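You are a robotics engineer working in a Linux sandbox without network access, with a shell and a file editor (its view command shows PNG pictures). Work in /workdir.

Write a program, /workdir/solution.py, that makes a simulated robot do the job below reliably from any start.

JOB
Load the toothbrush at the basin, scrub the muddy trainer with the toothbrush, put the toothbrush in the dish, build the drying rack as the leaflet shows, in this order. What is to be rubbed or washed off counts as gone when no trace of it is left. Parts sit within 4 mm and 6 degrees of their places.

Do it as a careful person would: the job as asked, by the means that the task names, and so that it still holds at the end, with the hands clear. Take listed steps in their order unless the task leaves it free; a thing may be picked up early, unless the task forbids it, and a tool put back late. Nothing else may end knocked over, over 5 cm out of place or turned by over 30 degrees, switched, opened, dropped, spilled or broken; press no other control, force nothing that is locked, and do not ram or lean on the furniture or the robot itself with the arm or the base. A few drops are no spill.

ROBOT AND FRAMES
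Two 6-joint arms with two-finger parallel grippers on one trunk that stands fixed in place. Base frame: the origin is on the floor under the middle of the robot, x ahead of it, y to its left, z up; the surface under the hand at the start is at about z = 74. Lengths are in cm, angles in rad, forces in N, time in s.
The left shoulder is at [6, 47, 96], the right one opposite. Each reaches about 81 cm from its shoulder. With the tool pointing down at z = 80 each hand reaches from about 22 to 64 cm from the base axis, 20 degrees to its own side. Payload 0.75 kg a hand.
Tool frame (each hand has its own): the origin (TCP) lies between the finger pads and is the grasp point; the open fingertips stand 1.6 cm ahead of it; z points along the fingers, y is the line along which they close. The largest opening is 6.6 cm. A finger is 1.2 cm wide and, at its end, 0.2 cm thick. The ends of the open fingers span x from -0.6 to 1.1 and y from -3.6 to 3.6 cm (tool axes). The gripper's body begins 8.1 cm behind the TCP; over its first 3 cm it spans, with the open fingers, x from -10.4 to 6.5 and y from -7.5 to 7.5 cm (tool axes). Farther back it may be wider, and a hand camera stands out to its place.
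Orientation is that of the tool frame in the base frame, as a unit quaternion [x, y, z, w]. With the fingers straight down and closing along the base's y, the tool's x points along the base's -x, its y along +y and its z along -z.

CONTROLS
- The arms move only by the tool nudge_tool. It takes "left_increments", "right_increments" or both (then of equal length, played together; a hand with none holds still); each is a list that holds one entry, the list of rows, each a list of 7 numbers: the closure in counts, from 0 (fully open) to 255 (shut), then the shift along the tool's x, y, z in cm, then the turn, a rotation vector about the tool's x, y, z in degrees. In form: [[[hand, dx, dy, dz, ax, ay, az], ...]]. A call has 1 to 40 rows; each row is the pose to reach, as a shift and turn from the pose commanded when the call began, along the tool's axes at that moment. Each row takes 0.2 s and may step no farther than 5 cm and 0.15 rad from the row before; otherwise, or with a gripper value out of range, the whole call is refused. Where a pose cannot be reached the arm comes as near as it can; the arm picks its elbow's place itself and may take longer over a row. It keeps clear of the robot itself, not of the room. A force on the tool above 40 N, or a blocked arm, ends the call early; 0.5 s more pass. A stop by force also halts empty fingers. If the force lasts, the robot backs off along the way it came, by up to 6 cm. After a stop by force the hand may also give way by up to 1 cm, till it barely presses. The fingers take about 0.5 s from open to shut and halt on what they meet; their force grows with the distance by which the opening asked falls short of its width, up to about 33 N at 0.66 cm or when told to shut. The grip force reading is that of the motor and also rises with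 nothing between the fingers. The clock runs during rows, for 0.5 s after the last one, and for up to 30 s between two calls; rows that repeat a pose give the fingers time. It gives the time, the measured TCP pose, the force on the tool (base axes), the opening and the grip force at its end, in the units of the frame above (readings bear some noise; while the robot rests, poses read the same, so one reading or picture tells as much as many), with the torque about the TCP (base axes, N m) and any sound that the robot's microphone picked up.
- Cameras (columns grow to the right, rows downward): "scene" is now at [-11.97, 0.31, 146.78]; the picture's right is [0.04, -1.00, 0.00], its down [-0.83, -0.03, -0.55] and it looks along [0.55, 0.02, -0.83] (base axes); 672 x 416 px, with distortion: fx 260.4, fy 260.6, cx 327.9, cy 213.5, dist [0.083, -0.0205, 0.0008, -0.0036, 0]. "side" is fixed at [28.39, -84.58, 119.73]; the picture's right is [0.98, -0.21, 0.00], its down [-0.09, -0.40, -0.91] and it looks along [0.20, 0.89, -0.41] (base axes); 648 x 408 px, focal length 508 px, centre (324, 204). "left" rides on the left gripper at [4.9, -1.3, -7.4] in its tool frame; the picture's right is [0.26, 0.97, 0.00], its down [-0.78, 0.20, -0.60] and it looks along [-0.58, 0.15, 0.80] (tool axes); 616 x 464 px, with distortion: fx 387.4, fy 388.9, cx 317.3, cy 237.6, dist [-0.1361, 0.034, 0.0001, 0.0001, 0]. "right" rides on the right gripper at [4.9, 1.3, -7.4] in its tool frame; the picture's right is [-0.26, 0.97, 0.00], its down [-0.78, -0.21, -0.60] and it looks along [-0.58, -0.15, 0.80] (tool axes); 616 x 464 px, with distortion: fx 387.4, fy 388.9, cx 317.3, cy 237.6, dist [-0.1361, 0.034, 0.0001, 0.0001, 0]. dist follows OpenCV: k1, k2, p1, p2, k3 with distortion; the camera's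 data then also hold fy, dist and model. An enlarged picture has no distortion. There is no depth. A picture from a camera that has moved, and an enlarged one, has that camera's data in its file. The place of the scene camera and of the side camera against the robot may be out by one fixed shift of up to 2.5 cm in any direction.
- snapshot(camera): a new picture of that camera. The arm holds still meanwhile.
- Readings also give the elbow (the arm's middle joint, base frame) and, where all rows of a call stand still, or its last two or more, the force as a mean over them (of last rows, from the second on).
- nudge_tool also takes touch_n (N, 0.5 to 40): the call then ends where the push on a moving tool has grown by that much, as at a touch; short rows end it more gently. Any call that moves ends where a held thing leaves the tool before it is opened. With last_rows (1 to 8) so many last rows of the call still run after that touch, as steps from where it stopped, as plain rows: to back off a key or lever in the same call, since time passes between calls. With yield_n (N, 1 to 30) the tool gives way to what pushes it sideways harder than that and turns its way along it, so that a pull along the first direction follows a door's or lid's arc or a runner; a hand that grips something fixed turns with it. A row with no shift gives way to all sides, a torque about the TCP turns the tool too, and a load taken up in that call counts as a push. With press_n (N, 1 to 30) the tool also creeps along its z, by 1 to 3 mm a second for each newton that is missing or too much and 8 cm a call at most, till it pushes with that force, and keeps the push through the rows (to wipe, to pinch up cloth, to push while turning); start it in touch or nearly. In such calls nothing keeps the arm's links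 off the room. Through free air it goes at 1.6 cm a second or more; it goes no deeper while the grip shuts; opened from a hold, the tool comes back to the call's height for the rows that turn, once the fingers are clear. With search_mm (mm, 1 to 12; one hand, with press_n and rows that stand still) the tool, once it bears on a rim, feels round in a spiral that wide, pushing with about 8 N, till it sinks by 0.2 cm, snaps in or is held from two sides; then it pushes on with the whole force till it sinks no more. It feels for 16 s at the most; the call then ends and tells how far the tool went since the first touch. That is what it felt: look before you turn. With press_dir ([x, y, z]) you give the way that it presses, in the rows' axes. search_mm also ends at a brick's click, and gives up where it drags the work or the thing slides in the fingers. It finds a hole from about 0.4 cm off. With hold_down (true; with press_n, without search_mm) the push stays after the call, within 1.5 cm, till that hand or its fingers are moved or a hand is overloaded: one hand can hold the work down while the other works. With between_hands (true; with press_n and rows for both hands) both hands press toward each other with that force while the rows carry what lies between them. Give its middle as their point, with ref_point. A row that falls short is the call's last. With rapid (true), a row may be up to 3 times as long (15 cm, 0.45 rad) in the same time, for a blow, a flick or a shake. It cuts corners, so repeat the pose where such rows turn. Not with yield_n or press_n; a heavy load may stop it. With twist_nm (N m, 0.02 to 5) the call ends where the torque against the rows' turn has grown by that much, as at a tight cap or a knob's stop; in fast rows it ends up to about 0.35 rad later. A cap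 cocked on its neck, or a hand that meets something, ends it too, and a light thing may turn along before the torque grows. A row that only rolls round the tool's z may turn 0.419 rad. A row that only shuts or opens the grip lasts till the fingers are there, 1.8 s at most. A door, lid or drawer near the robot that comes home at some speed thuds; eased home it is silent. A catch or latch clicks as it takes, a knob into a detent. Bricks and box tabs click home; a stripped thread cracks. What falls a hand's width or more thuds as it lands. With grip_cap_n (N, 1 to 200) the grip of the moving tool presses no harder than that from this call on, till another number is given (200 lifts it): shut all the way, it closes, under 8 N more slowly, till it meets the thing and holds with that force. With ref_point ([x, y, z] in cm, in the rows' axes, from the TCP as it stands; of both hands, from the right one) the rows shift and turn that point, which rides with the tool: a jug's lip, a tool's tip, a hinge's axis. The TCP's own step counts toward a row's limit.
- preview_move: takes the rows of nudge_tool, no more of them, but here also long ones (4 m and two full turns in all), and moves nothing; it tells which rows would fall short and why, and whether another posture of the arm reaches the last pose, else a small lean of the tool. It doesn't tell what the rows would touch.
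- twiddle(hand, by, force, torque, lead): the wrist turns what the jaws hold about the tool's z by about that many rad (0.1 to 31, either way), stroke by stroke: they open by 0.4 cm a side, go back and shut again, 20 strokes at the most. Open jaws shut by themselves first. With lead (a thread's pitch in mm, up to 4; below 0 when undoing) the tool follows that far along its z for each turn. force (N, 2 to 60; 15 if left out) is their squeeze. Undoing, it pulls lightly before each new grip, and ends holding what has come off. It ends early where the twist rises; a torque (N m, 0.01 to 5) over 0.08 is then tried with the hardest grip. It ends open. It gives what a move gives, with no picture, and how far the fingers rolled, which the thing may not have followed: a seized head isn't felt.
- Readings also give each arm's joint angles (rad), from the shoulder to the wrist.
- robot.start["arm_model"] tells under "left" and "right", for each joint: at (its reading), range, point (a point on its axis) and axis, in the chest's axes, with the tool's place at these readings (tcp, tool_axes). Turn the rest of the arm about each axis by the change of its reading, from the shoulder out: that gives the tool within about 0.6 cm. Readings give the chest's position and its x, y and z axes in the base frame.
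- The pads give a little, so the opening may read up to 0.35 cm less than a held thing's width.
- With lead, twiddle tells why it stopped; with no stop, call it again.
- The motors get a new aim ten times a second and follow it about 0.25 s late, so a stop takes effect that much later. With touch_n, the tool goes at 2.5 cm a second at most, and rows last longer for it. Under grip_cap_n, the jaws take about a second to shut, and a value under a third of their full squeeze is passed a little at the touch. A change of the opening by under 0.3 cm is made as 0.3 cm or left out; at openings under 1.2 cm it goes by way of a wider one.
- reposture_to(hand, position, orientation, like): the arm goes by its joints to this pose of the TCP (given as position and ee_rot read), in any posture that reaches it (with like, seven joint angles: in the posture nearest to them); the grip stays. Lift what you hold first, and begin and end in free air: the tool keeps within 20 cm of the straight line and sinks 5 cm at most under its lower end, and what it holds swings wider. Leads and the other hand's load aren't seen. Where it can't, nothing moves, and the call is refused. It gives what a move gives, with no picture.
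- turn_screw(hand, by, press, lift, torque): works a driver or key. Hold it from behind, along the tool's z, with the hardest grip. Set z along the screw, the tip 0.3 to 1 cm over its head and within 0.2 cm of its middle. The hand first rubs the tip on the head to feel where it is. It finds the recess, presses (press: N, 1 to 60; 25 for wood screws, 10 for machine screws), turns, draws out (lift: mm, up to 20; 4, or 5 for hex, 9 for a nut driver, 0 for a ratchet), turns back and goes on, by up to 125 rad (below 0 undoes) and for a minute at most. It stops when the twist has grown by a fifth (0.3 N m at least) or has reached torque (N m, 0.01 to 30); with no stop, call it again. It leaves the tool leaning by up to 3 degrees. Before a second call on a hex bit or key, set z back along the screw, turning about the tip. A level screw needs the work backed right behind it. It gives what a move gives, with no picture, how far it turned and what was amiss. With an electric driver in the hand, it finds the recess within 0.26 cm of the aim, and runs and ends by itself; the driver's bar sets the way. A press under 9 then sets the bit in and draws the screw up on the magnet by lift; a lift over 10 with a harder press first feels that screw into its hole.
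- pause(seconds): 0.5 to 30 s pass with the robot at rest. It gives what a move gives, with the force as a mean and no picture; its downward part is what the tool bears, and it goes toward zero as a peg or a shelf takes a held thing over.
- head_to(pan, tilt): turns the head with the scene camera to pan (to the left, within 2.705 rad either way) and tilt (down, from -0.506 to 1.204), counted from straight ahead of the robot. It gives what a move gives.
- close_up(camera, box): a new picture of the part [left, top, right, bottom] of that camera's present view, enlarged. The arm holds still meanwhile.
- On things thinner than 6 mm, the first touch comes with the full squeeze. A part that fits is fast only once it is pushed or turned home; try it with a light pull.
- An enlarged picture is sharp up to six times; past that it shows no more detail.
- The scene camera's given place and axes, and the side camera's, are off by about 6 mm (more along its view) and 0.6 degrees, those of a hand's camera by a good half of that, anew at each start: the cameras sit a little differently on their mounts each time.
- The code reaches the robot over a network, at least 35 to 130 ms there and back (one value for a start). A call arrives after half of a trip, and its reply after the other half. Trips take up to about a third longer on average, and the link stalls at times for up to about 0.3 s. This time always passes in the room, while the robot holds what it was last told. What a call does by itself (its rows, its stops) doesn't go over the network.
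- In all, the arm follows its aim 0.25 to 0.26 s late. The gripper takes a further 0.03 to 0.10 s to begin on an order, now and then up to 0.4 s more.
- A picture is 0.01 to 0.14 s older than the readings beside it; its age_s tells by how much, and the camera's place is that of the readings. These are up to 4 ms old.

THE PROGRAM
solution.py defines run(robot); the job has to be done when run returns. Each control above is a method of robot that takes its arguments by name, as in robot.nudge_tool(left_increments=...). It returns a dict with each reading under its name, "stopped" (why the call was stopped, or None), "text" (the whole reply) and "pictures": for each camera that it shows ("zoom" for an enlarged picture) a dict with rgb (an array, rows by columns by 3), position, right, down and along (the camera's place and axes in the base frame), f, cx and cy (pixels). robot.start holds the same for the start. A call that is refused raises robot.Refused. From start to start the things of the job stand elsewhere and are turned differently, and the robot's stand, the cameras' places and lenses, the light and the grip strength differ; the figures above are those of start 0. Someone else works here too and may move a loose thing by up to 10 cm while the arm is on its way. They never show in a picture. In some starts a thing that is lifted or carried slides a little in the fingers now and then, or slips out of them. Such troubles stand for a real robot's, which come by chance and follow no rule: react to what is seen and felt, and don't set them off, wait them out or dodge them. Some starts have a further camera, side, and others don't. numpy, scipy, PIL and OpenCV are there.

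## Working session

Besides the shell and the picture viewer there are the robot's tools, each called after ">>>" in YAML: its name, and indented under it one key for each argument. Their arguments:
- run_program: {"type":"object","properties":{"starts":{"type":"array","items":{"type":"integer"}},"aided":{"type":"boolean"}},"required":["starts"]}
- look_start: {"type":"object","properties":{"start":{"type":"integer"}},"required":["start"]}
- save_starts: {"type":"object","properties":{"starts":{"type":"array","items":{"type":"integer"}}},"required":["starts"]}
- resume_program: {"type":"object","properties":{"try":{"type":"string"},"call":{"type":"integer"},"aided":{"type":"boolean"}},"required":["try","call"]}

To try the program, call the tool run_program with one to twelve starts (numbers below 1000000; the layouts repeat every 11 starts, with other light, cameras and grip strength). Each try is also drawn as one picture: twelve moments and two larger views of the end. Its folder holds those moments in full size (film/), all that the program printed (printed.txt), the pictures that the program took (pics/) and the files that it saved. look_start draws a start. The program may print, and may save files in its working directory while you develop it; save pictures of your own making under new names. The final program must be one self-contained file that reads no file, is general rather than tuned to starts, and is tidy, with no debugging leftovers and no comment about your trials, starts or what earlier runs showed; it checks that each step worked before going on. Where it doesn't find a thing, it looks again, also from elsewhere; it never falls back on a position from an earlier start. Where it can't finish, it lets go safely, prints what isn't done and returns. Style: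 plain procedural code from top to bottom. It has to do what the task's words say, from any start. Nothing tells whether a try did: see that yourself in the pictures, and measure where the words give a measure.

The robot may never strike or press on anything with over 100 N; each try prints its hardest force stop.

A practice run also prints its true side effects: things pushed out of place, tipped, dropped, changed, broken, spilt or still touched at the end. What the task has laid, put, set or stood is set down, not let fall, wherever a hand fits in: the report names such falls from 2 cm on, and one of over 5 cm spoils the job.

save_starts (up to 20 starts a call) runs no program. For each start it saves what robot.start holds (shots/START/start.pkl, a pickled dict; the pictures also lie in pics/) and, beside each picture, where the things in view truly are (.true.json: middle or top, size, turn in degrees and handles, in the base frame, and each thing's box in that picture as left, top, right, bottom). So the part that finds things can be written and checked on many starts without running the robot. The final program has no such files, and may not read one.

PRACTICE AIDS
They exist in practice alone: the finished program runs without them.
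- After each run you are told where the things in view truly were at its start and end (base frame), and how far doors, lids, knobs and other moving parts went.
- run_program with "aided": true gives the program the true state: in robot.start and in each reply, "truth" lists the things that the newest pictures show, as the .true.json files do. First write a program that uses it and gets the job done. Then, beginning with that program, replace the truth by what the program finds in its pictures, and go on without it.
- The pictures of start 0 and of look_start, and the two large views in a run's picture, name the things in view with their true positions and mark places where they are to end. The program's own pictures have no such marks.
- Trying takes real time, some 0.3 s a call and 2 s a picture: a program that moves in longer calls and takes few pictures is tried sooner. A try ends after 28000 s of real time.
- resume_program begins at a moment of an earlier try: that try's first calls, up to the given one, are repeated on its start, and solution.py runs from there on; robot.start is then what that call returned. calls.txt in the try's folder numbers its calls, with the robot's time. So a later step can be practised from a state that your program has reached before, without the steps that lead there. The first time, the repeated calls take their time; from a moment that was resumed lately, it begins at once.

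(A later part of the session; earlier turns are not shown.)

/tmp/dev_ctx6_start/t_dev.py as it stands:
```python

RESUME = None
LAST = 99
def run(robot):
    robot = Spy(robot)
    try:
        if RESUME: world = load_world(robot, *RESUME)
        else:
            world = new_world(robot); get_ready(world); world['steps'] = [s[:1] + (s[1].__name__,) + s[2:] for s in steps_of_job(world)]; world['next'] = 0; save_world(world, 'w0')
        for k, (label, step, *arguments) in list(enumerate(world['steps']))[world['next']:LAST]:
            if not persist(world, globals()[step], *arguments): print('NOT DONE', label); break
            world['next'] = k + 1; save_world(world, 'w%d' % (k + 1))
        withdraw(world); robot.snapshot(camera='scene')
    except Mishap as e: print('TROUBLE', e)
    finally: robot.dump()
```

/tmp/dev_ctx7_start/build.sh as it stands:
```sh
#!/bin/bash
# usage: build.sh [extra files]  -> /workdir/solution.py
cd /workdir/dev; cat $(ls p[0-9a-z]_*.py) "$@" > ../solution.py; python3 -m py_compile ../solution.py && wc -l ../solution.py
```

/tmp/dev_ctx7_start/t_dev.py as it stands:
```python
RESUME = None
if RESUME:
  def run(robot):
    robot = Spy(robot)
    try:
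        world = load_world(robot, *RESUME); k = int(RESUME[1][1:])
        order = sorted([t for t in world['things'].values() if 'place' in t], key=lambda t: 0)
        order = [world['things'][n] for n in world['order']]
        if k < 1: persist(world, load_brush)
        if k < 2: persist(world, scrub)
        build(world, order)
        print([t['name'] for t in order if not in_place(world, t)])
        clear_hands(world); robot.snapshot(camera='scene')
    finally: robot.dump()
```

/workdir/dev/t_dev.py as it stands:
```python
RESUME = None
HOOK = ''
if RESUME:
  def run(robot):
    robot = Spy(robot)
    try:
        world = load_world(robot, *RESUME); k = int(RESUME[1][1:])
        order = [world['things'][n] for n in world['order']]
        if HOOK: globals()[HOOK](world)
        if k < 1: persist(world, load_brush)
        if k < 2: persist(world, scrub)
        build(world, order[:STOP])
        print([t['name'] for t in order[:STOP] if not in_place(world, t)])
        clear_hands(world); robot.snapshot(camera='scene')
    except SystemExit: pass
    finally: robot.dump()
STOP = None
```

```bash
cd /workdir/dev; ls -la; wc -l p*.py; cat res.sh; ls ../runs | tail -5
```

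```text
total 2552
drwxr-xr-x 2 agent agent    4096 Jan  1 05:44 .
drwxr-xr-x 8 agent agent    4096 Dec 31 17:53 ..
-rw-r--r-- 1 agent agent     346 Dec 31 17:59 an_move.py
-rw-r--r-- 1 agent agent    1601 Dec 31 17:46 armfit.py
-rw-r--r-- 1 agent agent    1516 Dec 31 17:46 armfit2.py
-rw-r--r-- 1 agent agent    1797 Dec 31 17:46 armfit3.py
-rw-r--r-- 1 agent agent    2417 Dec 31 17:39 ba1.py
-rw-r--r-- 1 agent agent    2476 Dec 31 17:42 ba2.py
-rwxr-xr-x 1 agent agent     195 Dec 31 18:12 build.sh
-rw-r--r-- 1 agent agent     641 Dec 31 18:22 calls.py
-rw-r--r-- 1 agent agent    2564 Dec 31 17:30 cam.py
-rw-r--r-- 1 agent agent    1399 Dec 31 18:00 colstat.py
-rw-r--r-- 1 agent agent    1003 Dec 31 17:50 crops.py
-rw-r--r-- 1 agent agent    1990 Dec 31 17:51 crops2.py
-rw-r--r-- 1 agent agent    6601 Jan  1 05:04 d_aid.py
-rw-r--r-- 1 agent agent    7650 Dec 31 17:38 dv.py
-rw-r--r-- 1 agent agent    1492 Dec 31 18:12 dv2.py
-rw-r--r-- 1 agent agent     238 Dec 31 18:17 ed.py
-rw-r--r-- 1 agent agent    6322 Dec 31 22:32 errs.pkl
-rw-r--r-- 1 agent agent    1310 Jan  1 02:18 final.py
-rw-r--r-- 1 agent agent    1089 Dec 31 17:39 fing.py
-rw-r--r-- 1 agent agent    1768 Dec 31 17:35 fric.py
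-rw-r--r-- 1 agent agent    1607 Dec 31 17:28 kin.py
-rw-r--r-- 1 agent agent     936 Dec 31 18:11 lay.py
-rw-r--r-- 1 agent agent   23309 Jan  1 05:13 lays.pkl
-rw-r--r-- 1 agent agent    1535 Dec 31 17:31 leaf.py
-rw-r--r-- 1 agent agent 1789463 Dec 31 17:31 leaf_rect.png
-rw-r--r-- 1 agent agent     660 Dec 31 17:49 leafchk.py
-rw-r--r-- 1 agent agent   88951 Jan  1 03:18 look_163.jpg
-rw-r--r-- 1 agent agent   88909 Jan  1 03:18 look_164.jpg
-rw-r--r-- 1 agent agent   88674 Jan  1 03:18 look_165.jpg
-rw-r--r-- 1 agent agent   88682 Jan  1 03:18 look_166.jpg
-rw-r--r-- 1 agent agent    2571 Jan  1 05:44 mix.py
-rw-r--r-- 1 agent agent     573 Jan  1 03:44 moves.py
-rw-r--r-- 1 agent agent    1145 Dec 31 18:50 mudmap.py
-rwxr-xr-x 1 agent agent     198 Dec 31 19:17 n.sh
-rw-r--r-- 1 agent agent    3861 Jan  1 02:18 p1_geom.py
-rw-r--r-- 1 agent agent    7855 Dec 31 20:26 p2_shapes.py
-rw-r--r-- 1 agent agent   11030 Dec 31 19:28 p3_see.py
-rw-r--r-- 1 agent agent    8354 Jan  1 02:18 p4_arm.py
-rw-r--r-- 1 agent agent   17645 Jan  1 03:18 p5_find.py
-rw-r--r-- 1 agent agent    7349 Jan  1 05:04 p6_plan.py
-rw-r--r-- 1 agent agent    4369 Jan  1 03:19 p7_ready.py
-rw-r--r-- 1 agent agent    8610 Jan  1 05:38 p8_grasp.py
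-rw-r--r-- 1 agent agent   13169 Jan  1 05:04 p9_carry.py
-rw-r--r-- 1 agent agent    8757 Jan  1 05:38 pa_wash.py
-rw-r--r-- 1 agent agent    6037 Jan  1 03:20 pb_job.py
-rw-r--r-- 1 agent agent     472 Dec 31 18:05 r1.py
-rw-r--r-- 1 agent agent     546 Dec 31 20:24 r10.py
-rw-r--r-- 1 agent agent     349 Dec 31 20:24 r11.py
-rw-r--r-- 1 agent agent     999 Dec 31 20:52 r12.py
-rw-r--r-- 1 agent agent     902 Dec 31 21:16 r13.py
-rw-r--r-- 1 agent agent     824 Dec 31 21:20 r14.py
-rw-r--r-- 1 agent agent     835 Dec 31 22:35 r15.py
-rw-r--r-- 1 agent agent    1133 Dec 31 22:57 r16.py
-rw-r--r-- 1 agent agent    1599 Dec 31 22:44 r17.py
-rw-r--r-- 1 agent agent     490 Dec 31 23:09 r18.py
-rw-r--r-- 1 agent agent     716 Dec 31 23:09 r19.py
-rw-r--r-- 1 agent agent     559 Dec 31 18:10 r2.py
-rw-r--r-- 1 agent agent    1095 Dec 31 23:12 r20.py
-rw-r--r-- 1 agent agent    1349 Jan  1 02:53 r21.py
-rw-r--r-- 1 agent agent     806 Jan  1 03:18 r22.py
-rw-r--r-- 1 agent agent     839 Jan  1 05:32 r23.py
-rw-r--r-- 1 agent agent     488 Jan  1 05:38 r24.py
-rw-r--r-- 1 agent agent    1031 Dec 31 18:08 r3.py
-rw-r--r-- 1 agent agent     559 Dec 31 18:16 r4.py
-rw-r--r-- 1 agent agent     488 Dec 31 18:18 r5.py
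-rw-r--r-- 1 agent agent     388 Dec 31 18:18 r6.py
-rw-r--r-- 1 agent agent     768 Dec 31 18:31 r7.py
-rw-r--r-- 1 agent agent     269 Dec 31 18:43 r8.py
-rw-r--r-- 1 agent agent    1554 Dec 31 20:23 r9.py
-rw-r--r-- 1 agent agent     628 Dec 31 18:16 redump.py
-rw-r--r-- 1 agent agent    2293 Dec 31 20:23 replay.py
-rwxr-xr-x 1 agent agent     341 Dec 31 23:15 res.sh
-rw-r--r-- 1 agent agent    1114 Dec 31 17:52 rests.py
-rw-r--r-- 1 agent agent    1692 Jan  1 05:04 score.py
-rw-r--r-- 1 agent agent     274 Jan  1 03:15 scrubs.sh
-rw-r--r-- 1 agent agent    6288 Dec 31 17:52 shapes_dev.py
-rw-r--r-- 1 agent agent    5107 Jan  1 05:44 sim.py
-rw-r--r-- 1 agent agent     573 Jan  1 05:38 t_dev.py
-rw-r--r-- 1 agent agent    3112 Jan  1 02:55 t_hooks.py
-rw-r--r-- 1 agent agent     486 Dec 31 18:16 t_look.py
-rw-r--r-- 1 agent agent     976 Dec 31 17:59 t_move.py
-rw-r--r-- 1 agent agent     907 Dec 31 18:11 t_plan.py
-rw-r--r-- 1 agent agent     790 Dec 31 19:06 t_plan2.py
-rw-r--r-- 1 agent agent     213 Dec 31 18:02 t_ready.py
-rw-r--r-- 1 agent agent     549 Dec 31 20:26 t_spot.py
-rw-r--r-- 1 agent agent    3719 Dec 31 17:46 theta.pkl
-rw-r--r-- 1 agent agent     252 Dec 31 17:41 v1.py
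  128 p1_geom.py
  143 p2_shapes.py
  201 p3_see.py
  177 p4_arm.py
  309 p5_find.py
  159 p6_plan.py
   89 p7_ready.py
  161 p8_grasp.py
  279 p9_carry.py
  175 pa_wash.py
  144 pb_job.py
 1965 total
#!/bin/bash
# res.sh run world [stop] [hook]   or res.sh  (no resume)
cd /workdir/dev
if [ -z "$1" ]; then R=None; else R="('$1', '$2')"; fi
sed -i "s/^RESUME = .*/RESUME = $R/; s/^STOP = .*/STOP = ${3:-None}/; s/^HOOK = .*/HOOK = '$4'/" t_dev.py
./build.sh d_aid.py t_dev.py t_hooks.py; [ -n "$1" ] && grep "saved $2 " ../runs/$1/notes.txt
039_start70
039_start71
039_start72
039_start73
040_start73
```

```bash
cd /workdir/dev; cat p6_plan.py
```

```text
# ---------------------------------------------------------------- keeping clear

CELL, GRID_LOW, GRID_SIZE = 0.25, np.array([-20.0, -100.0]), (520, 800)


def cells(points):
    return (np.asarray(points)[..., :2] - GRID_LOW) / CELL


def skin(shape, spacing):
    """Points spread along the edges and over the faces of a shape's pieces."""
    points = []
    for _, _, corners in shape:
        for a, b, c in corners[ConvexHull(corners, qhull_options='QJ').simplices]:
            count = int(max(length(b - a), length(c - a), length(c - b)) / spacing * 1.5) + 1
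            i, j = np.nonzero(np.add.outer(*[np.arange(count + 1)] * 2) <= count)
            points.append(a + np.outer(i, b - a) / count + np.outer(j, c - a) / count)
    points = np.concatenate(points)
    return points[np.unique(np.rint(points / spacing), axis=0, return_index=True)[1]]


BODY_SKIN = skin(hand_shape(), 1.5)
FINGER_SKIN = skin(finger_shape(0, HIDING)[2:], 0.45)


def solid(thing):
    """The thing as pieces with flat tops, in its own frame; the dish and the basin are hollow."""
    if thing.get('kind') == 'dish':
        return [box((-11, 11), (-4, 4), [0.4])] + [piece for k in (-1, 1) for piece in (
            box((-11.2, 11.2), (k * 3.6, k * 4), [1.6]), box((k * 10.8, k * 11.2), (-4, 4), [1.6]))]
    if thing.get('kind') == 'basin':
        return [np.c_[np.r_[ring(inner, 24)[[k - 1, k]], ring(7.6, 24)[[k - 1, k]]], np.full(4, z)]
                for inner, z in ((0, 0.5), (4.4, 1.5), (5.6, 3.4), (6.5, 6.1)) for k in range(24)]
    return [piece[2] for piece in thing['shape']]


def heights(world, without=(), margin=0.25):
    """A map of how high things stand, each widened by the margin."""
    pieces = [box((-20, DECK_X), (-70, 70), [DECK_Z])]
    pieces += [np.c_[ring(11) + shoulder(hand)[:2], np.full(16, 103)] for hand in SIDE]
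    for thing in placed(world) + world['fixtures']:
        if not any(thing is other for other in without):
            pieces += [apply(thing['T'], points) for points in solid(thing)]
    top = np.full(GRID_SIZE, TABLE, np.float32)
    for piece in sorted(pieces, key=lambda points: points[:, 2].max()):
        hull = cv2.convexHull(np.int32(np.rint(cells(piece)[:, ::-1] * 8)))
        cv2.fillConvexPoly(top, hull, float(piece[:, 2].max()), shift=3)
    size = 2 * int(margin / CELL) + 1
    return cv2.dilate(top, cv2.getStructuringElement(cv2.MORPH_ELLIPSE, (size, size)))


def add_rest(world, thing):
    """A toothbrush or insole that lies raised lies on its rest, which has to be kept clear of."""
    if thing['kind'] == 'brush' and thing['T'][2, 3] > TABLE + 1.6:
        world['fixtures'].append(dict(T=thing['T'] @ pose([-1.92, 0, -2.03]), shape=brush_rest_shape()))
    elif thing['kind'] == 'insole' and thing['T'][2, 3] > TABLE + 1:
        world['fixtures'].append(dict(T=thing['T'] @ pose([1.7, -5.7 * thing['side'], -1.6]), shape=insole_rest_shape()))


def add_fixtures(world):
    """Notes the rests, and the leaflet: it stands under the dark print at the back of the table."""
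    things, plan = known(world), plan_view(world['view'], np.add(world['span'], (1, -12)))
    for thing in things:
        add_rest(world, thing)
    free = cv2.dilate(np.uint8(paint(plan, things)[0] >= 0), np.ones((25, 25), np.uint8)) == 0
    x, y, _ = on_level(plan, np.argwhere(free & plan['valid'] & (plan['image'].max(-1) < 0.5))[:, ::-1], TABLE).T
    printed = x > 65
    if printed.sum() > 50:
        foot = np.percentile(x[printed], 1) - 5
        edge = np.percentile(y[printed & (x < foot + 15)], 1) - 4
        world['leaflet'] = dict(T=pose([foot, edge, TABLE]), shape=[(0, HIDING, box((0, 20), (0, 45), (0, 31)))])
        world['fixtures'].append(world['leaflet'])


def above(top, points):
    """How far the lowest of the points is over the map."""
    return float((points[..., 2] - sample(top, cells(points)[..., ::-1], TABLE)).min())


def finger_points(opening):
    one = FINGER_SKIN + (0, opening / 2, 0)
    return np.r_[one, one * (1, -1, 1)]


def arm_points(arm, q):
    """The gripper's body and the underside of the forearm, in the base frame."""
    T, places, _ = chain(arm['hand'], q + arm['errors'][:6])
    fore = np.linspace(places[2], places[3], 12)[:, None] + box((-2.5, 2.5), (-2.5, 2.5), [-3.8])
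    return apply(footing(arm), np.r_[apply(T, BODY_SKIN), fore.reshape(-1, 3)])


def load_points(arm):
    """The fingers and what they hold, in the tool's frame."""
    points = finger_points(arm['opening'] if arm['held'] is None else arm['width'])[::3]
    if arm['held']:
        points = np.r_[points, apply(inverse(arm['grasp']), arm['held']['skin'])]
    return points


def within_reach(arm, T, spare=0.5):
    """T, drawn toward the shoulder as far as the arm needs."""
    own = inverse(footing(arm)) @ T
    way = own[:3, 3] - own[:3, 2] * WRIST_TO_TCP - shoulder(arm['hand'])
    return moved(T, -way / length(way) * max(0, length(way) - MOST_STRETCH + spare))


def route(world, arm, goal):
    """A way by the joints to the goal, as low as keeps clear of everything; None where there is none."""
    top, load, start = heights(world, [arm['held']], 1.5), load_points(arm), tool(arm)
    other = next(other for other in world['arms'].values() if other is not arm)
    other = cKDTree(np.r_[arm_points(other, other['q']), apply(tool(other), load_points(other))])
    best, best_room = None, 0.2
    for level in (0, *range(78, 122, 3)):
        ends = [within_reach(arm, raised(T, max(level - T[2, 3], 0))) for T in (start, goal)]
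        a, b = (np.clip(joints_to(arm, T), LOWEST, HIGHEST) for T in ends)
        across = np.linspace(a, b, int(max(np.abs(b - a).max() / 0.06, length(gap(*ends)[:3]) / 1.5)) + 2)
        room = np.inf
        for q in across:
            points = np.r_[arm_points(arm, q), apply(tool(arm, q), load)]
            room = min(room, above(top, points), other.query(points[::4], distance_upper_bound=9)[0].min() - 3)
            if room < best_room:
                break
        else:
            rise = line(arm, ends[0]) if level > start[2, 3] else []
            path = np.clip([*rise, *across, *line(arm, goal, ends[1])], LOWEST, HIGHEST)
            if np.abs(np.diff([arm['q'], *path], axis=0)).max() < MOST_JUMP:
                best_room, best = room, list(path)
            if best_room > 2:
                break
    return best


def travel(world, arm, goal, pace=3.0):
    path = route(world, arm, goal)
    if path is None:
        raise Mishap('no clear way for the %s arm' % arm['hand'])
    follow(world, arm, path, pace)


def glide(world, arm, goal, pace=1.5, learn=True):
    """A short, straight move."""
    if length(gap(tool(arm), goal)[3:]) > 25 * DEG:
        raise Mishap('the %s hand is turned too far from its aim' % arm['hand'])
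    follow(world, arm, line(arm, within_reach(arm, goal, 0.1)), pace, learn)


def settle(world, arm, goal, within):
    """Corrects what friction has left, till the tool is within so many cm of the goal. Tells whether its way is free."""
    for tries in range(8):
        miss = gap(tool(arm), within_reach(arm, goal, 0.1))
        if max(length(miss[:3]), length(miss[3:]) * 10) < within:
            break
        if tries > 1 and miss[2] < -0.5:
            note('BLOCKED', miss[:3])
            return False
        glide(world, arm, goal, 1.0)
    return True
```

```bash
cd /workdir/dev; cat p7_ready.py p8_grasp.py p9_carry.py
```

```text
# ---------------------------------------------------------------- getting ready

def parking(arm):
    return pose([27, -62 * SIDE[arm['hand']], 108], aim(0))


def prepare(thing):
    """Gives the thing its grasps, and its forms as found, in the hand and as laid down."""
    spacing = 1.0 if thing['kind'] in ('trainer', 'insole', 'tray', 'basin') else 0.5
    thing['skin'] = skin(thing['shape'], spacing)
    thing['grasps'] = grasps_of(thing)
    for form, slopes in (('hanging', (0.24, 0.055)), ('resting', (0, 0.055))):
        shape = insole_shape(thing['side'], *slopes) if thing['kind'] == 'insole' else thing['shape']
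        thing[form] = dict(shape=shape, skin=skin(shape, spacing))


def new_world(robot):
    world = dict(robot=robot, things=new_things(), fixtures=[], wet=False, random=np.random.default_rng(0),
                 arms={hand: new_arm(hand, robot.start) for hand in SIDE},
                 troubles=(Mishap, robot.Refused, ValueError, LookupError, cv2.error))
    for thing in world['things'].values():
        prepare(thing)
    take_readings(world, robot.start)
    for arm in world['arms'].values():
        arm['order'] = arm['q'] + sag(arm['q'])
    return world


def lookouts(world, arm, marks, count):
    """Poses high over the things, unlike each other, from which the hand's camera sees many of the marks."""
    top, found = heights(world, margin=5), []
    for _ in range(6000):
        place = world['random'].uniform([26, -55, 90], [58, 55, 104])
        T = pose(place, aim(*world['random'].uniform([-70, -25, -25], [70, 25, 25]) + [35 * SIDE[arm['hand']], 0, 0]))
        if len(found) < 400 and ease(arm, T) > 0.6 and above(top, apply(T, np.r_[BODY_SKIN, FINGER_SKIN])) > 7:
            local = apply(inverse(T @ arm['mount']), marks)
            x, y = (local[:, :2] / np.maximum(local[:, 2:], 1e-3)).T
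            found.append((((np.abs(x) < 0.7) & (y > -0.55) & (y < 0.1) & (local[:, 2] < 45)).sum(), T))
    found = [T for seen, T in sorted(found, key=lambda pair: -pair[0])[:5 * count ** 2] if seen]
    chosen = found[:1]
    while 0 < len(chosen) < count:
        chosen.append(max(found, key=lambda T: min(
            length((joints_to(arm, T) - joints_to(arm, other)) * (2, 2, 1.5, 1, 1, 0.4)) for other in chosen)))
    return chosen


def learn_arm(world, arm):
    """Looks at the things from several poses, to learn where the hand's camera and the tool truly are."""
    pictures = []
    marks = np.concatenate([apply(thing['T'], world['random'].choice(thing['skin'], 12)) for thing in known(world)])
    for T in lookouts(world, arm, marks, 6):
        swing_to(world, arm, joints_to(arm, T))
        pictures.append((world['robot'].snapshot(camera=arm['hand'])['pictures'][arm['hand']], arm['q']))
    swing_to(world, arm, joints_to(arm, parking(arm)))
    mount = dict(T=arm['mount'])
    fingers = dict(T=np.eye(4), shape=finger_shape(arm['width'], BLACK))
    fit([make_view(picture, mount, np.eye(4)) for picture, _ in pictures], [fingers],
        [(mount, np.r_[[0.3] * 3, [0.25 * DEG] * 3])], (30, 20, 12, 6, 3, 3))
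    note('mount', gap(arm['mount'], mount['T']))
    arm['mount'] = mount['T']
    views = [hand_view(world, arm, picture, q) for picture, q in pictures]
    for _ in range(2):
        views = [view for view in views if not localise(world, arm, view)]
    note('errors', arm['errors'] * np.r_[[57] * 6, 1, 1, 1, 57, 57])


def get_ready(world):
    """Parks the arms, finds the things and learns the arms' errors. What isn't found is looked for from elsewhere."""
    for arm in world['arms'].values():
        swing_to(world, arm, joints_to(arm, parking(arm)))
        arm['parked'] = True
    for pan in (0.12, -0.12, None):
        if survey(world) or pan is None:
            break
        world['robot'].head_to(pan=pan, tilt=1.0)
    if len(known(world)) < 4:
        raise Mishap("the things of the job aren't found")
    for arm in world['arms'].values():
        for _ in range(3):
            if len(arm['looks']) < 3:
                learn_arm(world, arm)
        if len(arm['looks']) < 3:
            raise Mishap("the %s hand's camera doesn't see the things" % arm['hand'])
    for name, thing in world['things'].items():
        if thing['lost'] and not persist(world, at_hand, name):
            raise Mishap('the %s is not found' % name)
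    add_fixtures(world)


# ---------------------------------------------------------------- choosing grasps

NO_WAY = -np.inf
# The brush on a flat top, where it rests on its bristles and its tail.
BRUSH_LAID = pose([0, 0, 0.45], ry(-2.3 * DEG))


def pointing_at(place, R, opening, depth):
    """The tool turned as R, pointing at the place, with its open fingers reaching so deep below it."""
    lowest = (finger_points(opening) @ R[2]).min()
    return pose(np.array(place) - R[:, 2] * (lowest + depth) / R[2, 2], R)


def grasps_of(thing):
    """Ways to take the thing: the tool's pose in its frame, the opening, the width held and what speaks against it.

    The unsure ones hold it less truly, which counts against them when it is put in its place.
    """
    kind, found = thing['kind'], []

    def add(place, R, opening, depth, width, cost, unsure=0.0):
        G = inverse(thing['lying']) @ pointing_at(apply(thing['lying'], place), R, opening, depth)
        found.append(dict(G=G, place=np.array(place), opening=opening, width=width, cost=cost, unsure=unsure,
                          sink=max(0.35 - depth, 0), drift=np.zeros(6), failed=False))

    for yaw in (0, 180):
        for pitch in range(-55, 56, 5):
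            slant = (pitch / 50) ** 2
            if kind == 'brush':
                add((7.3 if yaw else 7.8, 0, 0.48), aim(yaw, pitch), 3.0, 0.45, 1.2, 0.5 * slant + 0.2)
                for x in (-5.5, -3.5, -1.5):
                    add((x, 0, 0.35), aim(yaw, pitch), 3.0, 1.0 if abs(pitch) < 30 else 0.7, 1.1, 0.3 * slant - 0.03 * x)
                add((-1, 0, 0.35), aim(yaw, pitch), 3.0, 0.65, 1.1, 0.3 * slant + 0.3)
            elif kind == 'rail' and abs(pitch) <= 45:
                for ys, leans, opening, cost in (((-7, -3.5, 0, 3.5, 7), (-15, 0, 15), 2.8, 0),
                                                 ((-9, -4.5, 0, 4.5, 9), (-24, -12, 12, 24), 2.0, 1)):
                    for y, lean in itertools.product(ys, leans):
                        add((0, y, 0), aim(yaw + 90, pitch, lean), opening, 0.75, 1.2,
                            0.4 * slant + (y / 8) ** 2 + abs(lean) / 40 + cost)
            elif kind == 'insole' and abs(pitch) <= 45:
                for depth, most, cost in ((1.3, 45, 0), (0.7, 15, 1), (0.14, 0, 2)):
                    if abs(pitch) <= most:
                        add((-2.5, thing['side'] * 0.15, 0.2), aim(yaw, pitch), OPEN, depth, 5.9, 0.6 * slant + cost)
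            elif kind == 'trainer' and abs(pitch) <= 40:
                for wall, lean, flare, cost in ((thing['side'], 19, 2.6, 0), (-thing['side'], 14, 1, 0.3)):
                    R = rz(wall * flare * DEG) @ rx(wall * lean * DEG) @ aim(yaw, pitch)
                    add((-5.2, wall * 2.5, 7.0), R, 2.5, 1.3, 0.35, 0.6 * slant + cost)
            elif kind == 'frame':
                bars = [(x, z, 0, 1.4, abs(x) / 10) for x in (-3, 0, 3) for z in (5.2, 12.2)]
                legs = [(x, z, 90, width, cost) for x in (-6, 6)
                        for z, width, cost in ((1.3, 1.4, 0.7), (8.7, 1.4, 0.4), (15.2, 2.6, 0.7))]
                for (x, z, across, width, cost), lean in itertools.product(bars + legs, (-22, -11, 0, 11, 22)):
                    add((x, 0, z), aim(yaw + across, pitch, lean), width + (1.2 if lean else 1.6), 0.45 + abs(lean) / 400,
                        width, 0.4 * slant + cost + (lean / 25) ** 2,
                        0.4 * slant + cost + (0 if z == 12.2 and not lean else 1.5))
    tree = cKDTree(skin(thing['shape'], 0.25) if kind == 'frame' else thing['skin'])

    def clear(grasp, points, room):
        return np.isinf(tree.query(apply(grasp['G'], points), distance_upper_bound=room)[0]).all()

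    return [grasp for grasp in found if clear(grasp, BODY_SKIN, 1.2)
            and (kind != 'frame' or clear(grasp, finger_points(grasp['opening']), 0.3))]


def backed(T, distance):
    """T drawn up between the open fingers' planes; drawn straight back where the fingers lie over each other."""
    way = np.array([0, 0, 1]) - T[:3, 1] * T[2, 1] if abs(T[2, 1]) < 0.7 else -T[:3, 2]
    return moved(T, way / length(way) * distance)


def merit(arm, T, opening, top):
    """How well the arm gets down to T with this opening, by reach and room: from -1 up to 0, or NO_WAY."""
    if ease(arm, T) <= 0 or above(top, apply(T, finger_points(opening))) < 0.05:
        return NO_WAY
    q = joints_to(arm, T)
    swing = np.abs(joints_to(arm, within_reach(arm, raised(T, 12))) - q).max()
    value = min(ease(arm, T) / 0.6, (ease(arm, backed(T, 3)) + 0.15) / 0.6, (1.3 - swing) / 0.5, 1.0)
    for distance in (0, 3, 6):
        if value > 0:
            room = above(top, arm_points(arm, joints_to(arm, backed(T, distance))))
            value = min(value, (room - 0.3) / 1.5)
    return -(1 - value) ** 2 if value > 0 else NO_WAY


def cost_of(grasp, final):
    return grasp['cost'] + final * grasp['unsure']


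def ranked(rated, final=False):
    """Of these holds, each an arm, a grasp and its merit, those that serve, best first."""
    return sorted([hold for hold in rated if hold[2] > NO_WAY], key=lambda hold: cost_of(hold[1], final) - hold[2])


def holds(world, thing, T, top, final=False):
    """The holds that can take or leave the thing at T."""
    return ranked([(arm, grasp, merit(arm, T @ grasp['G'], grasp['opening'], top))
                   for arm in world['arms'].values() for grasp in thing['grasps']], final)


def best_between(options, T, top, final, least=NO_WAY):
    """Of the holds at one end of a move, the best that also serves at its other end T: merit, arm, grasp."""
    best = (NO_WAY, None, None)
    for arm, grasp, value in options:
        value -= cost_of(grasp, final)
        if value > max(best[0], least):
            value += merit(arm, T @ grasp['G'], grasp['opening'], top)
            best = max(best, (value, arm, grasp), key=lambda option: option[0])
    return best


def stopovers(world, thing):
    """Free places where the thing can be left on its way, on the rack or the table, each with a height map for the hand."""
    things, kind, found = world['things'], thing['kind'], []
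    if kind in ('trainer', 'insole'):
        top = heights(world, [other for other in things.values() if other is thing or other['kind'] != kind], 1.0)
        close = heights(world, [thing])
        spots = box([0], (-5.6, 5.6), [0]) if kind == 'trainer' else box((0, -1.5), np.arange(-7.5, 7.6, 1.5), [0])
        found += [(things['tray']['T'] @ pose(spot + (0, 0, thing['place'][2, 3])), top, close) for spot in spots]
    if kind != 'insole':
        lying = BRUSH_LAID if kind == 'brush' else thing['lying']
        top = heights(world, [thing], 2.0)
        found += [(pose([x, y, TABLE], rz(yaw * DEG)) @ lying, top, top)
                  for x in range(30, 68, 3) for y in np.arange(world['span'][0] + 15, world['span'][1] - 15, 4)
                  for yaw in ((-20, 0, 20) if kind == 'trainer' else range(0, 360, 30))]
    return [(T, for_hand) for T, top, for_hand in found if above(top, apply(T, thing['skin'])) > -0.3]


def by_stopover(world, thing, here, there, best):
    """The move to a stopover from which one of the holds there can go on, if that beats the best move so far."""
    for T, top in stopovers(world, thing):
        detour = 0.6 + length(gap(thing['T'], T)[:3]) / 200
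        second = best_between(there, T, top, True, best[0] + detour)[0] - detour
        if second > best[0]:
            first, arm, grasp = best_between(some_of(here, 24), T, top, False, 2 * (best[0] - second))
            best = max(best, (0.5 * first + second, arm, grasp, T), key=lambda move: move[0])
    return best


def next_move(world, thing, goals):
    """The arm and the grasp with which to take the thing, and the pose to bring it to: a goal or a stopover."""
    top = heights(world, [thing])
    here = holds(world, thing, thing['T'], top)
    best = max([(*best_between(here, goal, top, True), goal) for goal in goals], key=lambda move: move[0])
    if best[0] < -0.9:
        there = [hold for goal in goals for hold in some_of(holds(world, thing, goal, top, True), 16)]
        best = by_stopover(world, thing, here, there, best)
    note('move', thing['name'], best[0])
    if best[0] == NO_WAY:
        raise Mishap("no arm can bring the %s to its place" % thing['name'])
    return best[1:]


def some_of(options, count):
    """For each arm, so many of the holds, spread over the better ones."""
    chosen = []
    for hand in SIDE:
        own = [hold for hold in options if hold[0]['hand'] == hand][:4 * count]
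        chosen += own[::len(own) // count + 1]
    return chosen


# ---------------------------------------------------------------- keeping track of the things

LOOSE, FALLEN = np.r_[[0.4] * 3, [3 * DEG] * 3], np.r_[[1.5] * 3, [8 * DEG] * 3]


def spread_of(thing):
    """How a thing may differ from where it is thought to be: flat on its support, unless that is in doubt."""
    return ON_TABLE / 2 if thing['flat'] else LOOSE


def with_others(world, thing):
    return [thing] + [other for other in known(world) if other is not thing]


def measure(world, thing, spread, more=(), anew=False):
    """Fits the thing to an enlarged picture of the scene and any more views. Tells whether it is there.

    Where it is found anew, it has to fit well. A frame that stands is seen edge on, and fits less.
    """
    things, before, views = with_others(world, thing), thing['T'], [scene_view(world, corners_of(thing)), *more]
    if anew and thing['kind'] != 'tray':
        roughly(views, things, thing, np.diag(2 * spread ** 2 + 1e-8))
    result = fit(views, things, [(thing, spread)], (6, 4, 3, 3) if thing['kind'] == 'tray' else (20, 14, 8, 5, 3, 3))
    note('measure', thing['name'], gap(before, thing['T']) * U, result['share'][0], int(result['seen'][0]), versus(world, thing, views, things))
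    least = 0.7 if anew else 0.45 if thing['kind'] == 'frame' and before[2, 2] > 0.9 else 0.55
    there = result['share'][0] > least and result['seen'][0] > 250
    if not there:
        thing['T'] = before
    return there


def sightings(world, thing, view, lifts):
    """Poses in which the thing's colours are seen in the view, lying higher than usual by each of the lifts.

    Gives each with how well it fits and how far it is over what would bear it.
    """
    plan, top, found = plan_view(view, world['span']), heights(world, [thing, world.get('leaflet')], 0), []
    maps = likeness(plan)
    strike_out(plan, maps, with_others(world, thing)[1:] + world['fixtures'], True)
    highest = 0.6 * (eye(view)[2, 3] - TABLE) - corners_of(thing, thing['lying'])[:, 2].max()
    for lift in [lift for lift in lifts if lift < highest]:
        left = {tint: plane.copy() for tint, plane in maps.items()}
        for _ in range(3):
            score, T = spot(plan, left, dict(thing, lying=raised(thing['lying'], lift)))
            if score < 0.15:
                break
            found.append((score, T, above(top, apply(T, thing['skin']))))
            strike_out(plan, left, [dict(thing, T=T)])
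    return found


def surroundings(thing, reach):
    """Points over the table, up to so far from where the thing was last; from the middle if it has never been seen."""
    x, y = (45, 0) if thing['T'] is None else corners_of(thing).mean(0)[:2]
    return box(np.clip(x + np.linspace(-reach, reach, 7), 20, 80), y + np.linspace(-reach, reach, 7), [TABLE + 3])


def search(world, thing, more=()):
    """Searches for a thing that isn't where it was: lying flat, and, given more views, across other things too."""
    before, table = thing['T'], dict(insole=[-1.6], brush=[-1.3]).get(thing['kind'], [])
    views = [world['view'], scene_view(world, surroundings(thing, 22)), *more]
    for flat in (True, False)[:1 + bool(more)]:
        found = [(score, T) for view in views
                 for score, T, over in sightings(world, thing, view, [0] + table if flat else (1.5, 5, 9, 16))
                 if (-0.9 < over < 0.6 if flat else -6 < over < 3)]
        for score, thing['T'] in sorted(found, key=lambda pair: -pair[0])[:5]:
            note('search', thing['name'], flat, score, thing['T'][:3, 3])
            if thing['kind'] == 'tray':
                seat_tray([scene_view(world, corners_of(thing))], thing)
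            if measure(world, thing, ON_TABLE if flat else FALLEN, more, True):
                thing.update(flat=flat, lost=False, searches=0)
                return
    thing.update(T=before, lost=True)


def look_around(world, marks):
    """Views of these points from the hands' cameras."""
    views = []
    for arm in world['arms'].values():
        for T in lookouts(world, arm, marks, 2):
            travel(world, arm, T, 4.0)
            views.append(hand_view(world, arm))
            localise(world, arm, views[-1])
        park(world, arm)
    return views


def review(world):
    """With the arms parked, measures anew the tray and whatever looks other than before. Searches for what has gone."""
    view, things = scene_view(world), placed(world)
    change = np.abs(cv2.GaussianBlur(view['image'] - world['view']['image'], (0, 0), 1)).max(-1) * view['valid']
    owners = paint(view, things)[0] // len(TINTS)
    world['view'] = view
    changed = [thing for number, thing in enumerate(things)
               if thing['lost'] or thing['kind'] == 'tray' or (change[owners == number] > 0.08).sum() > 8]
    for thing in changed:
        thing['lost'] = not measure(world, thing, spread_of(thing))
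    for thing in changed:
        if thing['lost']:
            search(world, thing)


def at_hand(world, name):
    """The thing of that name; if it is lost, it is first searched for from elsewhere."""
    thing = world['things'][name]
    if thing['lost']:
        thing['searches'] += 1
        more = look_around(world, surroundings(thing, 12 * thing['searches']))
        thing['lost'] = thing['T'] is None or not measure(world, thing, spread_of(thing), more)
        if thing['lost']:
            search(world, thing, more)
    if thing['lost']:
        raise Mishap('the %s is not found' % name)
    return thing


# ---------------------------------------------------------------- taking and leaving

# How far a thing may shift in the fingers (cm) and turn there (degrees), in its own axes.
IN_HAND = dict(brush=(.25, .1, .25, .5, 9, 2), rail=(.25, .25, .25, 7, .5, 7), frame=(.25, .25, .25, 7, 7, 7),
               insole=(.25, .2, .25, 4, 7, 3), trainer=(0, 0, 0, 0, 0, 0))
SQUEEZE = dict(insole=8)


def play(arm):
    """The covariance of the held thing's pose."""
    T, spread = arm['held']['T'], IN_HAND[arm['held']['kind']] * np.r_[[1] * 3, [DEG] * 3]
    A = np.kron(np.eye(2), T[:3, :3])
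    A[:3, 3:] = np.cross(T[:3, :3].T, T[:3, 3] - tool(arm)[:3, 3]).T
    return A @ np.diag(spread ** 2) @ A.T


def look(world, arm, thing):
    """Fits the hand and the thing to the hand's picture and an enlarged one of the scene.

    Where that fits badly, the thing is sought more widely, and may be aslant; that has to fit clearly better.
    """
    held = thing is arm['held']
    views = [hand_view(world, arm), scene_view(world, corners_of(thing))]
    body, before, things, trials = views[0]['body'], thing['T'], with_others(world, thing), []
    pinched = held and thing['kind'] == 'trainer'
    unsure = np.hypot(doubt(arm, arm['q']), np.r_[[0.1] * 3, [0.2 * DEG] * 3])
    for wide in (False, True):
        spread = play(arm) if held else np.diag((FALLEN / 2 if wide else spread_of(thing)) ** 2)
        if wide:
            roughly(views, things, thing, 4 * spread)
        result = fit(views, things, [(body, unsure), (thing, spread)], (20, 16, 12, 8, 5, 3, 3), things[pinched:])
        note('look', thing['name'], 'hand', gap(tool(arm), body['T']) * U, 'thing', gap(before, thing['T']) * U, result['share'][0], int(result['seen'][0]), versus(world, thing, views, things))
        share = 1 if pinched else result['share'][0] * (result['seen'][0] > 100) - 0.15 * wide
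        trials.append((share, wide, thing['T'], dict(q=arm['q'], T=body['T'], cover=result['cover'][:6, :6])))
        thing['T'], body['T'] = before, tool(arm)
        if share > 0.8:
            break
    share, wide, T, seen_from = max(trials, key=lambda trial: trial[0])
    thing['lost'] = share < 0.55
    if thing['lost']:
        raise Mishap("the %s isn't seen where it should be" % thing['name'])
    arm['looks'].append(seen_from)
    calibrate(arm)
    thing['T'] = tool(arm) @ inverse(arm['grasp']) if pinched else T
    thing['flat'] &= held or not wide
    if held:
        arm['grasp'] = inverse(thing['T']) @ tool(arm)


def pick(world, arm, thing, grasp):
    """Takes the thing and lifts it a little."""
    goal, arm['opening'], world['trying'] = thing['T'] @ grasp['G'], grasp['opening'], (thing, grasp)
    hover = corners_of(thing)[:, 2].max() + 1.5 - apply(goal, finger_points(grasp['opening']))[:, 2].min()
    travel(world, arm, within_reach(arm, backed(goal, hover)))
    look(world, arm, thing)
    goal = raised(thing['T'] @ grasp['G'], -grasp['sink'])
    glide(world, arm, backed(goal, hover - 1))
    glide(world, arm, goal, 1.0)
    settle(world, arm, goal, 0.12)
    note('at grasp', gap(tool(arm), goal) * U)
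    if length(gap(tool(arm), goal)[:3]) > 0.35:
        raise Mishap("the fingers don't get round the %s" % thing['name'])
    set_jaws(world, arm, 0, grip_cap_n=SQUEEZE.get(thing['kind'], 200))
    note('width', arm['width'], gap(tool(arm), goal) * U)
    if not 0.4 * grasp['width'] < arm['width'] < grasp['width'] + 0.5:
        set_jaws(world, arm, grasp['opening'])
        thing['lost'] = True
        raise Mishap('the fingers have missed the %s' % thing['name'])
    arm.update(held=thing, held_width=arm['width'], grasp=inverse(thing['T']) @ tool(arm), chosen=grasp,
               source=thing['T'], target=thing['T'])
    thing.update(thing['hanging'])
    lift = 3 if thing['kind'] == 'insole' else 2
    if thing['kind'] == 'frame':
        squaring = np.cross(grasp['G'][:3, 1], np.rint(grasp['G'][:3, 1]))
        arm['grasp'] = pose(grasp['place'], turn(0.7 * squaring)) @ pose(-grasp['place']) @ arm['grasp']
        lift += 10 * length(squaring)
    glide(world, arm, raised(tool(arm), lift), 0.7, False)
    if thing['kind'] != 'trainer':
        look(world, arm, thing)


def let_go(world, arm, T):
    """Opens the fingers on the thing that rests at T, and draws them off it."""
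    release(arm)['T'] = T
    set_jaws(world, arm, arm['chosen']['opening'])
    glide(world, arm, backed(tool(arm), 6), 1.0, False)


def leaving(arm, goal):
    """The tool's pose for the held thing at the goal. Out of reach, the support turns it back to how it was taken."""
    T = goal @ arm['grasp']
    as_taken = pose(T[:3, 3], (goal @ arm['chosen']['G'])[:3, :3])
    return T if ease(arm, T) > min(0.25, ease(arm, as_taken) - 0.08) else as_taken


def put(world, arm, goal, blind=False):
    """Sets the held thing down at the goal. If it has slid in the fingers and lands early, it is pressed no further."""
    thing, arm['target'] = arm['held'], goal
    low = (corners_of(thing, goal) - corners_of(thing, leaving(arm, goal) @ inverse(arm['grasp'])))[:, 2].max()
    travel(world, arm, within_reach(arm, raised(leaving(arm, goal), 3 + low)), 2.0)
    try:
        look(world, arm, thing)
    except Mishap:
        if not blind:
            raise
    T = leaving(arm, goal)
    glide(world, arm, raised(T, 1.0), 1.0)
    if settle(world, arm, raised(T, 0.5), 0.08):
        glide(world, arm, raised(T, -0.15), 0.5, False)
        if tool(arm)[2, 3] > T[2, 3] + 0.3:
            glide(world, arm, raised(T, -0.15), 0.5, False)
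    note('down', gap(thing['T'], goal) * U, low)
    let_go(world, arm, goal)


def fit_in(world, arm, goal, depth):
    """Lowers the held part into sockets or forks of that depth; where it catches, lifts it and aims anew."""
    thing, tray, arm['target'] = arm['held'], world['things']['tray'], goal
    seat = inverse(tray['T']) @ goal
    travel(world, arm, within_reach(arm, raised(goal @ arm['grasp'], depth + 2.5)), 2.0)
    for x, y in ((0, 0), (0, 0), (0, 0.15), (0, -0.15), (0.15, 0), (-0.15, 0), (0, 0.3), (0, -0.3)):
        look(world, arm, thing)
        goal = tray['T'] @ pose([x, y, 0]) @ seat
        settle(world, arm, raised(goal @ arm['grasp'], depth + 0.4), 0.15)
        look(world, arm, thing)
        settle(world, arm, raised(goal @ arm['grasp'], depth + 0.35), 0.04)
        note('over', gap(goal, thing['T']) * U)
        glide(world, arm, raised(goal @ arm['grasp'], depth - 0.75), 0.4, False)
        look(world, arm, thing)
        sunk = (corners_of(thing) - corners_of(thing, goal))[:, 2]
        note('entered', gap(goal, thing['T']) * U, sunk.max())
        if sunk.max() < depth - 0.3:
            glide(world, arm, raised(tool(arm), -sunk.mean() - 0.2), 0.5, False)
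            note('down', gap(goal, thing['T']) * U)
            let_go(world, arm, tray['T'] @ seat)
            return
        glide(world, arm, raised(tool(arm), 1.8), 0.5, False)
    raise Mishap("the %s doesn't go in" % thing['name'])


def set_down_here(world, arm):
    thing = arm['held']
    if thing:
        drop = above(heights(world, [thing]), apply(tool(arm), load_points(arm)))
        glide(world, arm, raised(tool(arm), -drop), 0.5, False)
        let_go(world, arm, thing['T'])


def park(world, arm):
    if not arm['parked']:
        travel(world, arm, parking(arm), 4.0)
        swing_to(world, arm, joints_to(arm, parking(arm)))
        arm['parked'] = True


def withdraw(world):
    """Sets down what is held where it came from, and parks the arms."""
    for arm in world['arms'].values():
        if arm['held']:
            put(world, arm, arm['source'], True)
        park(world, arm)
```

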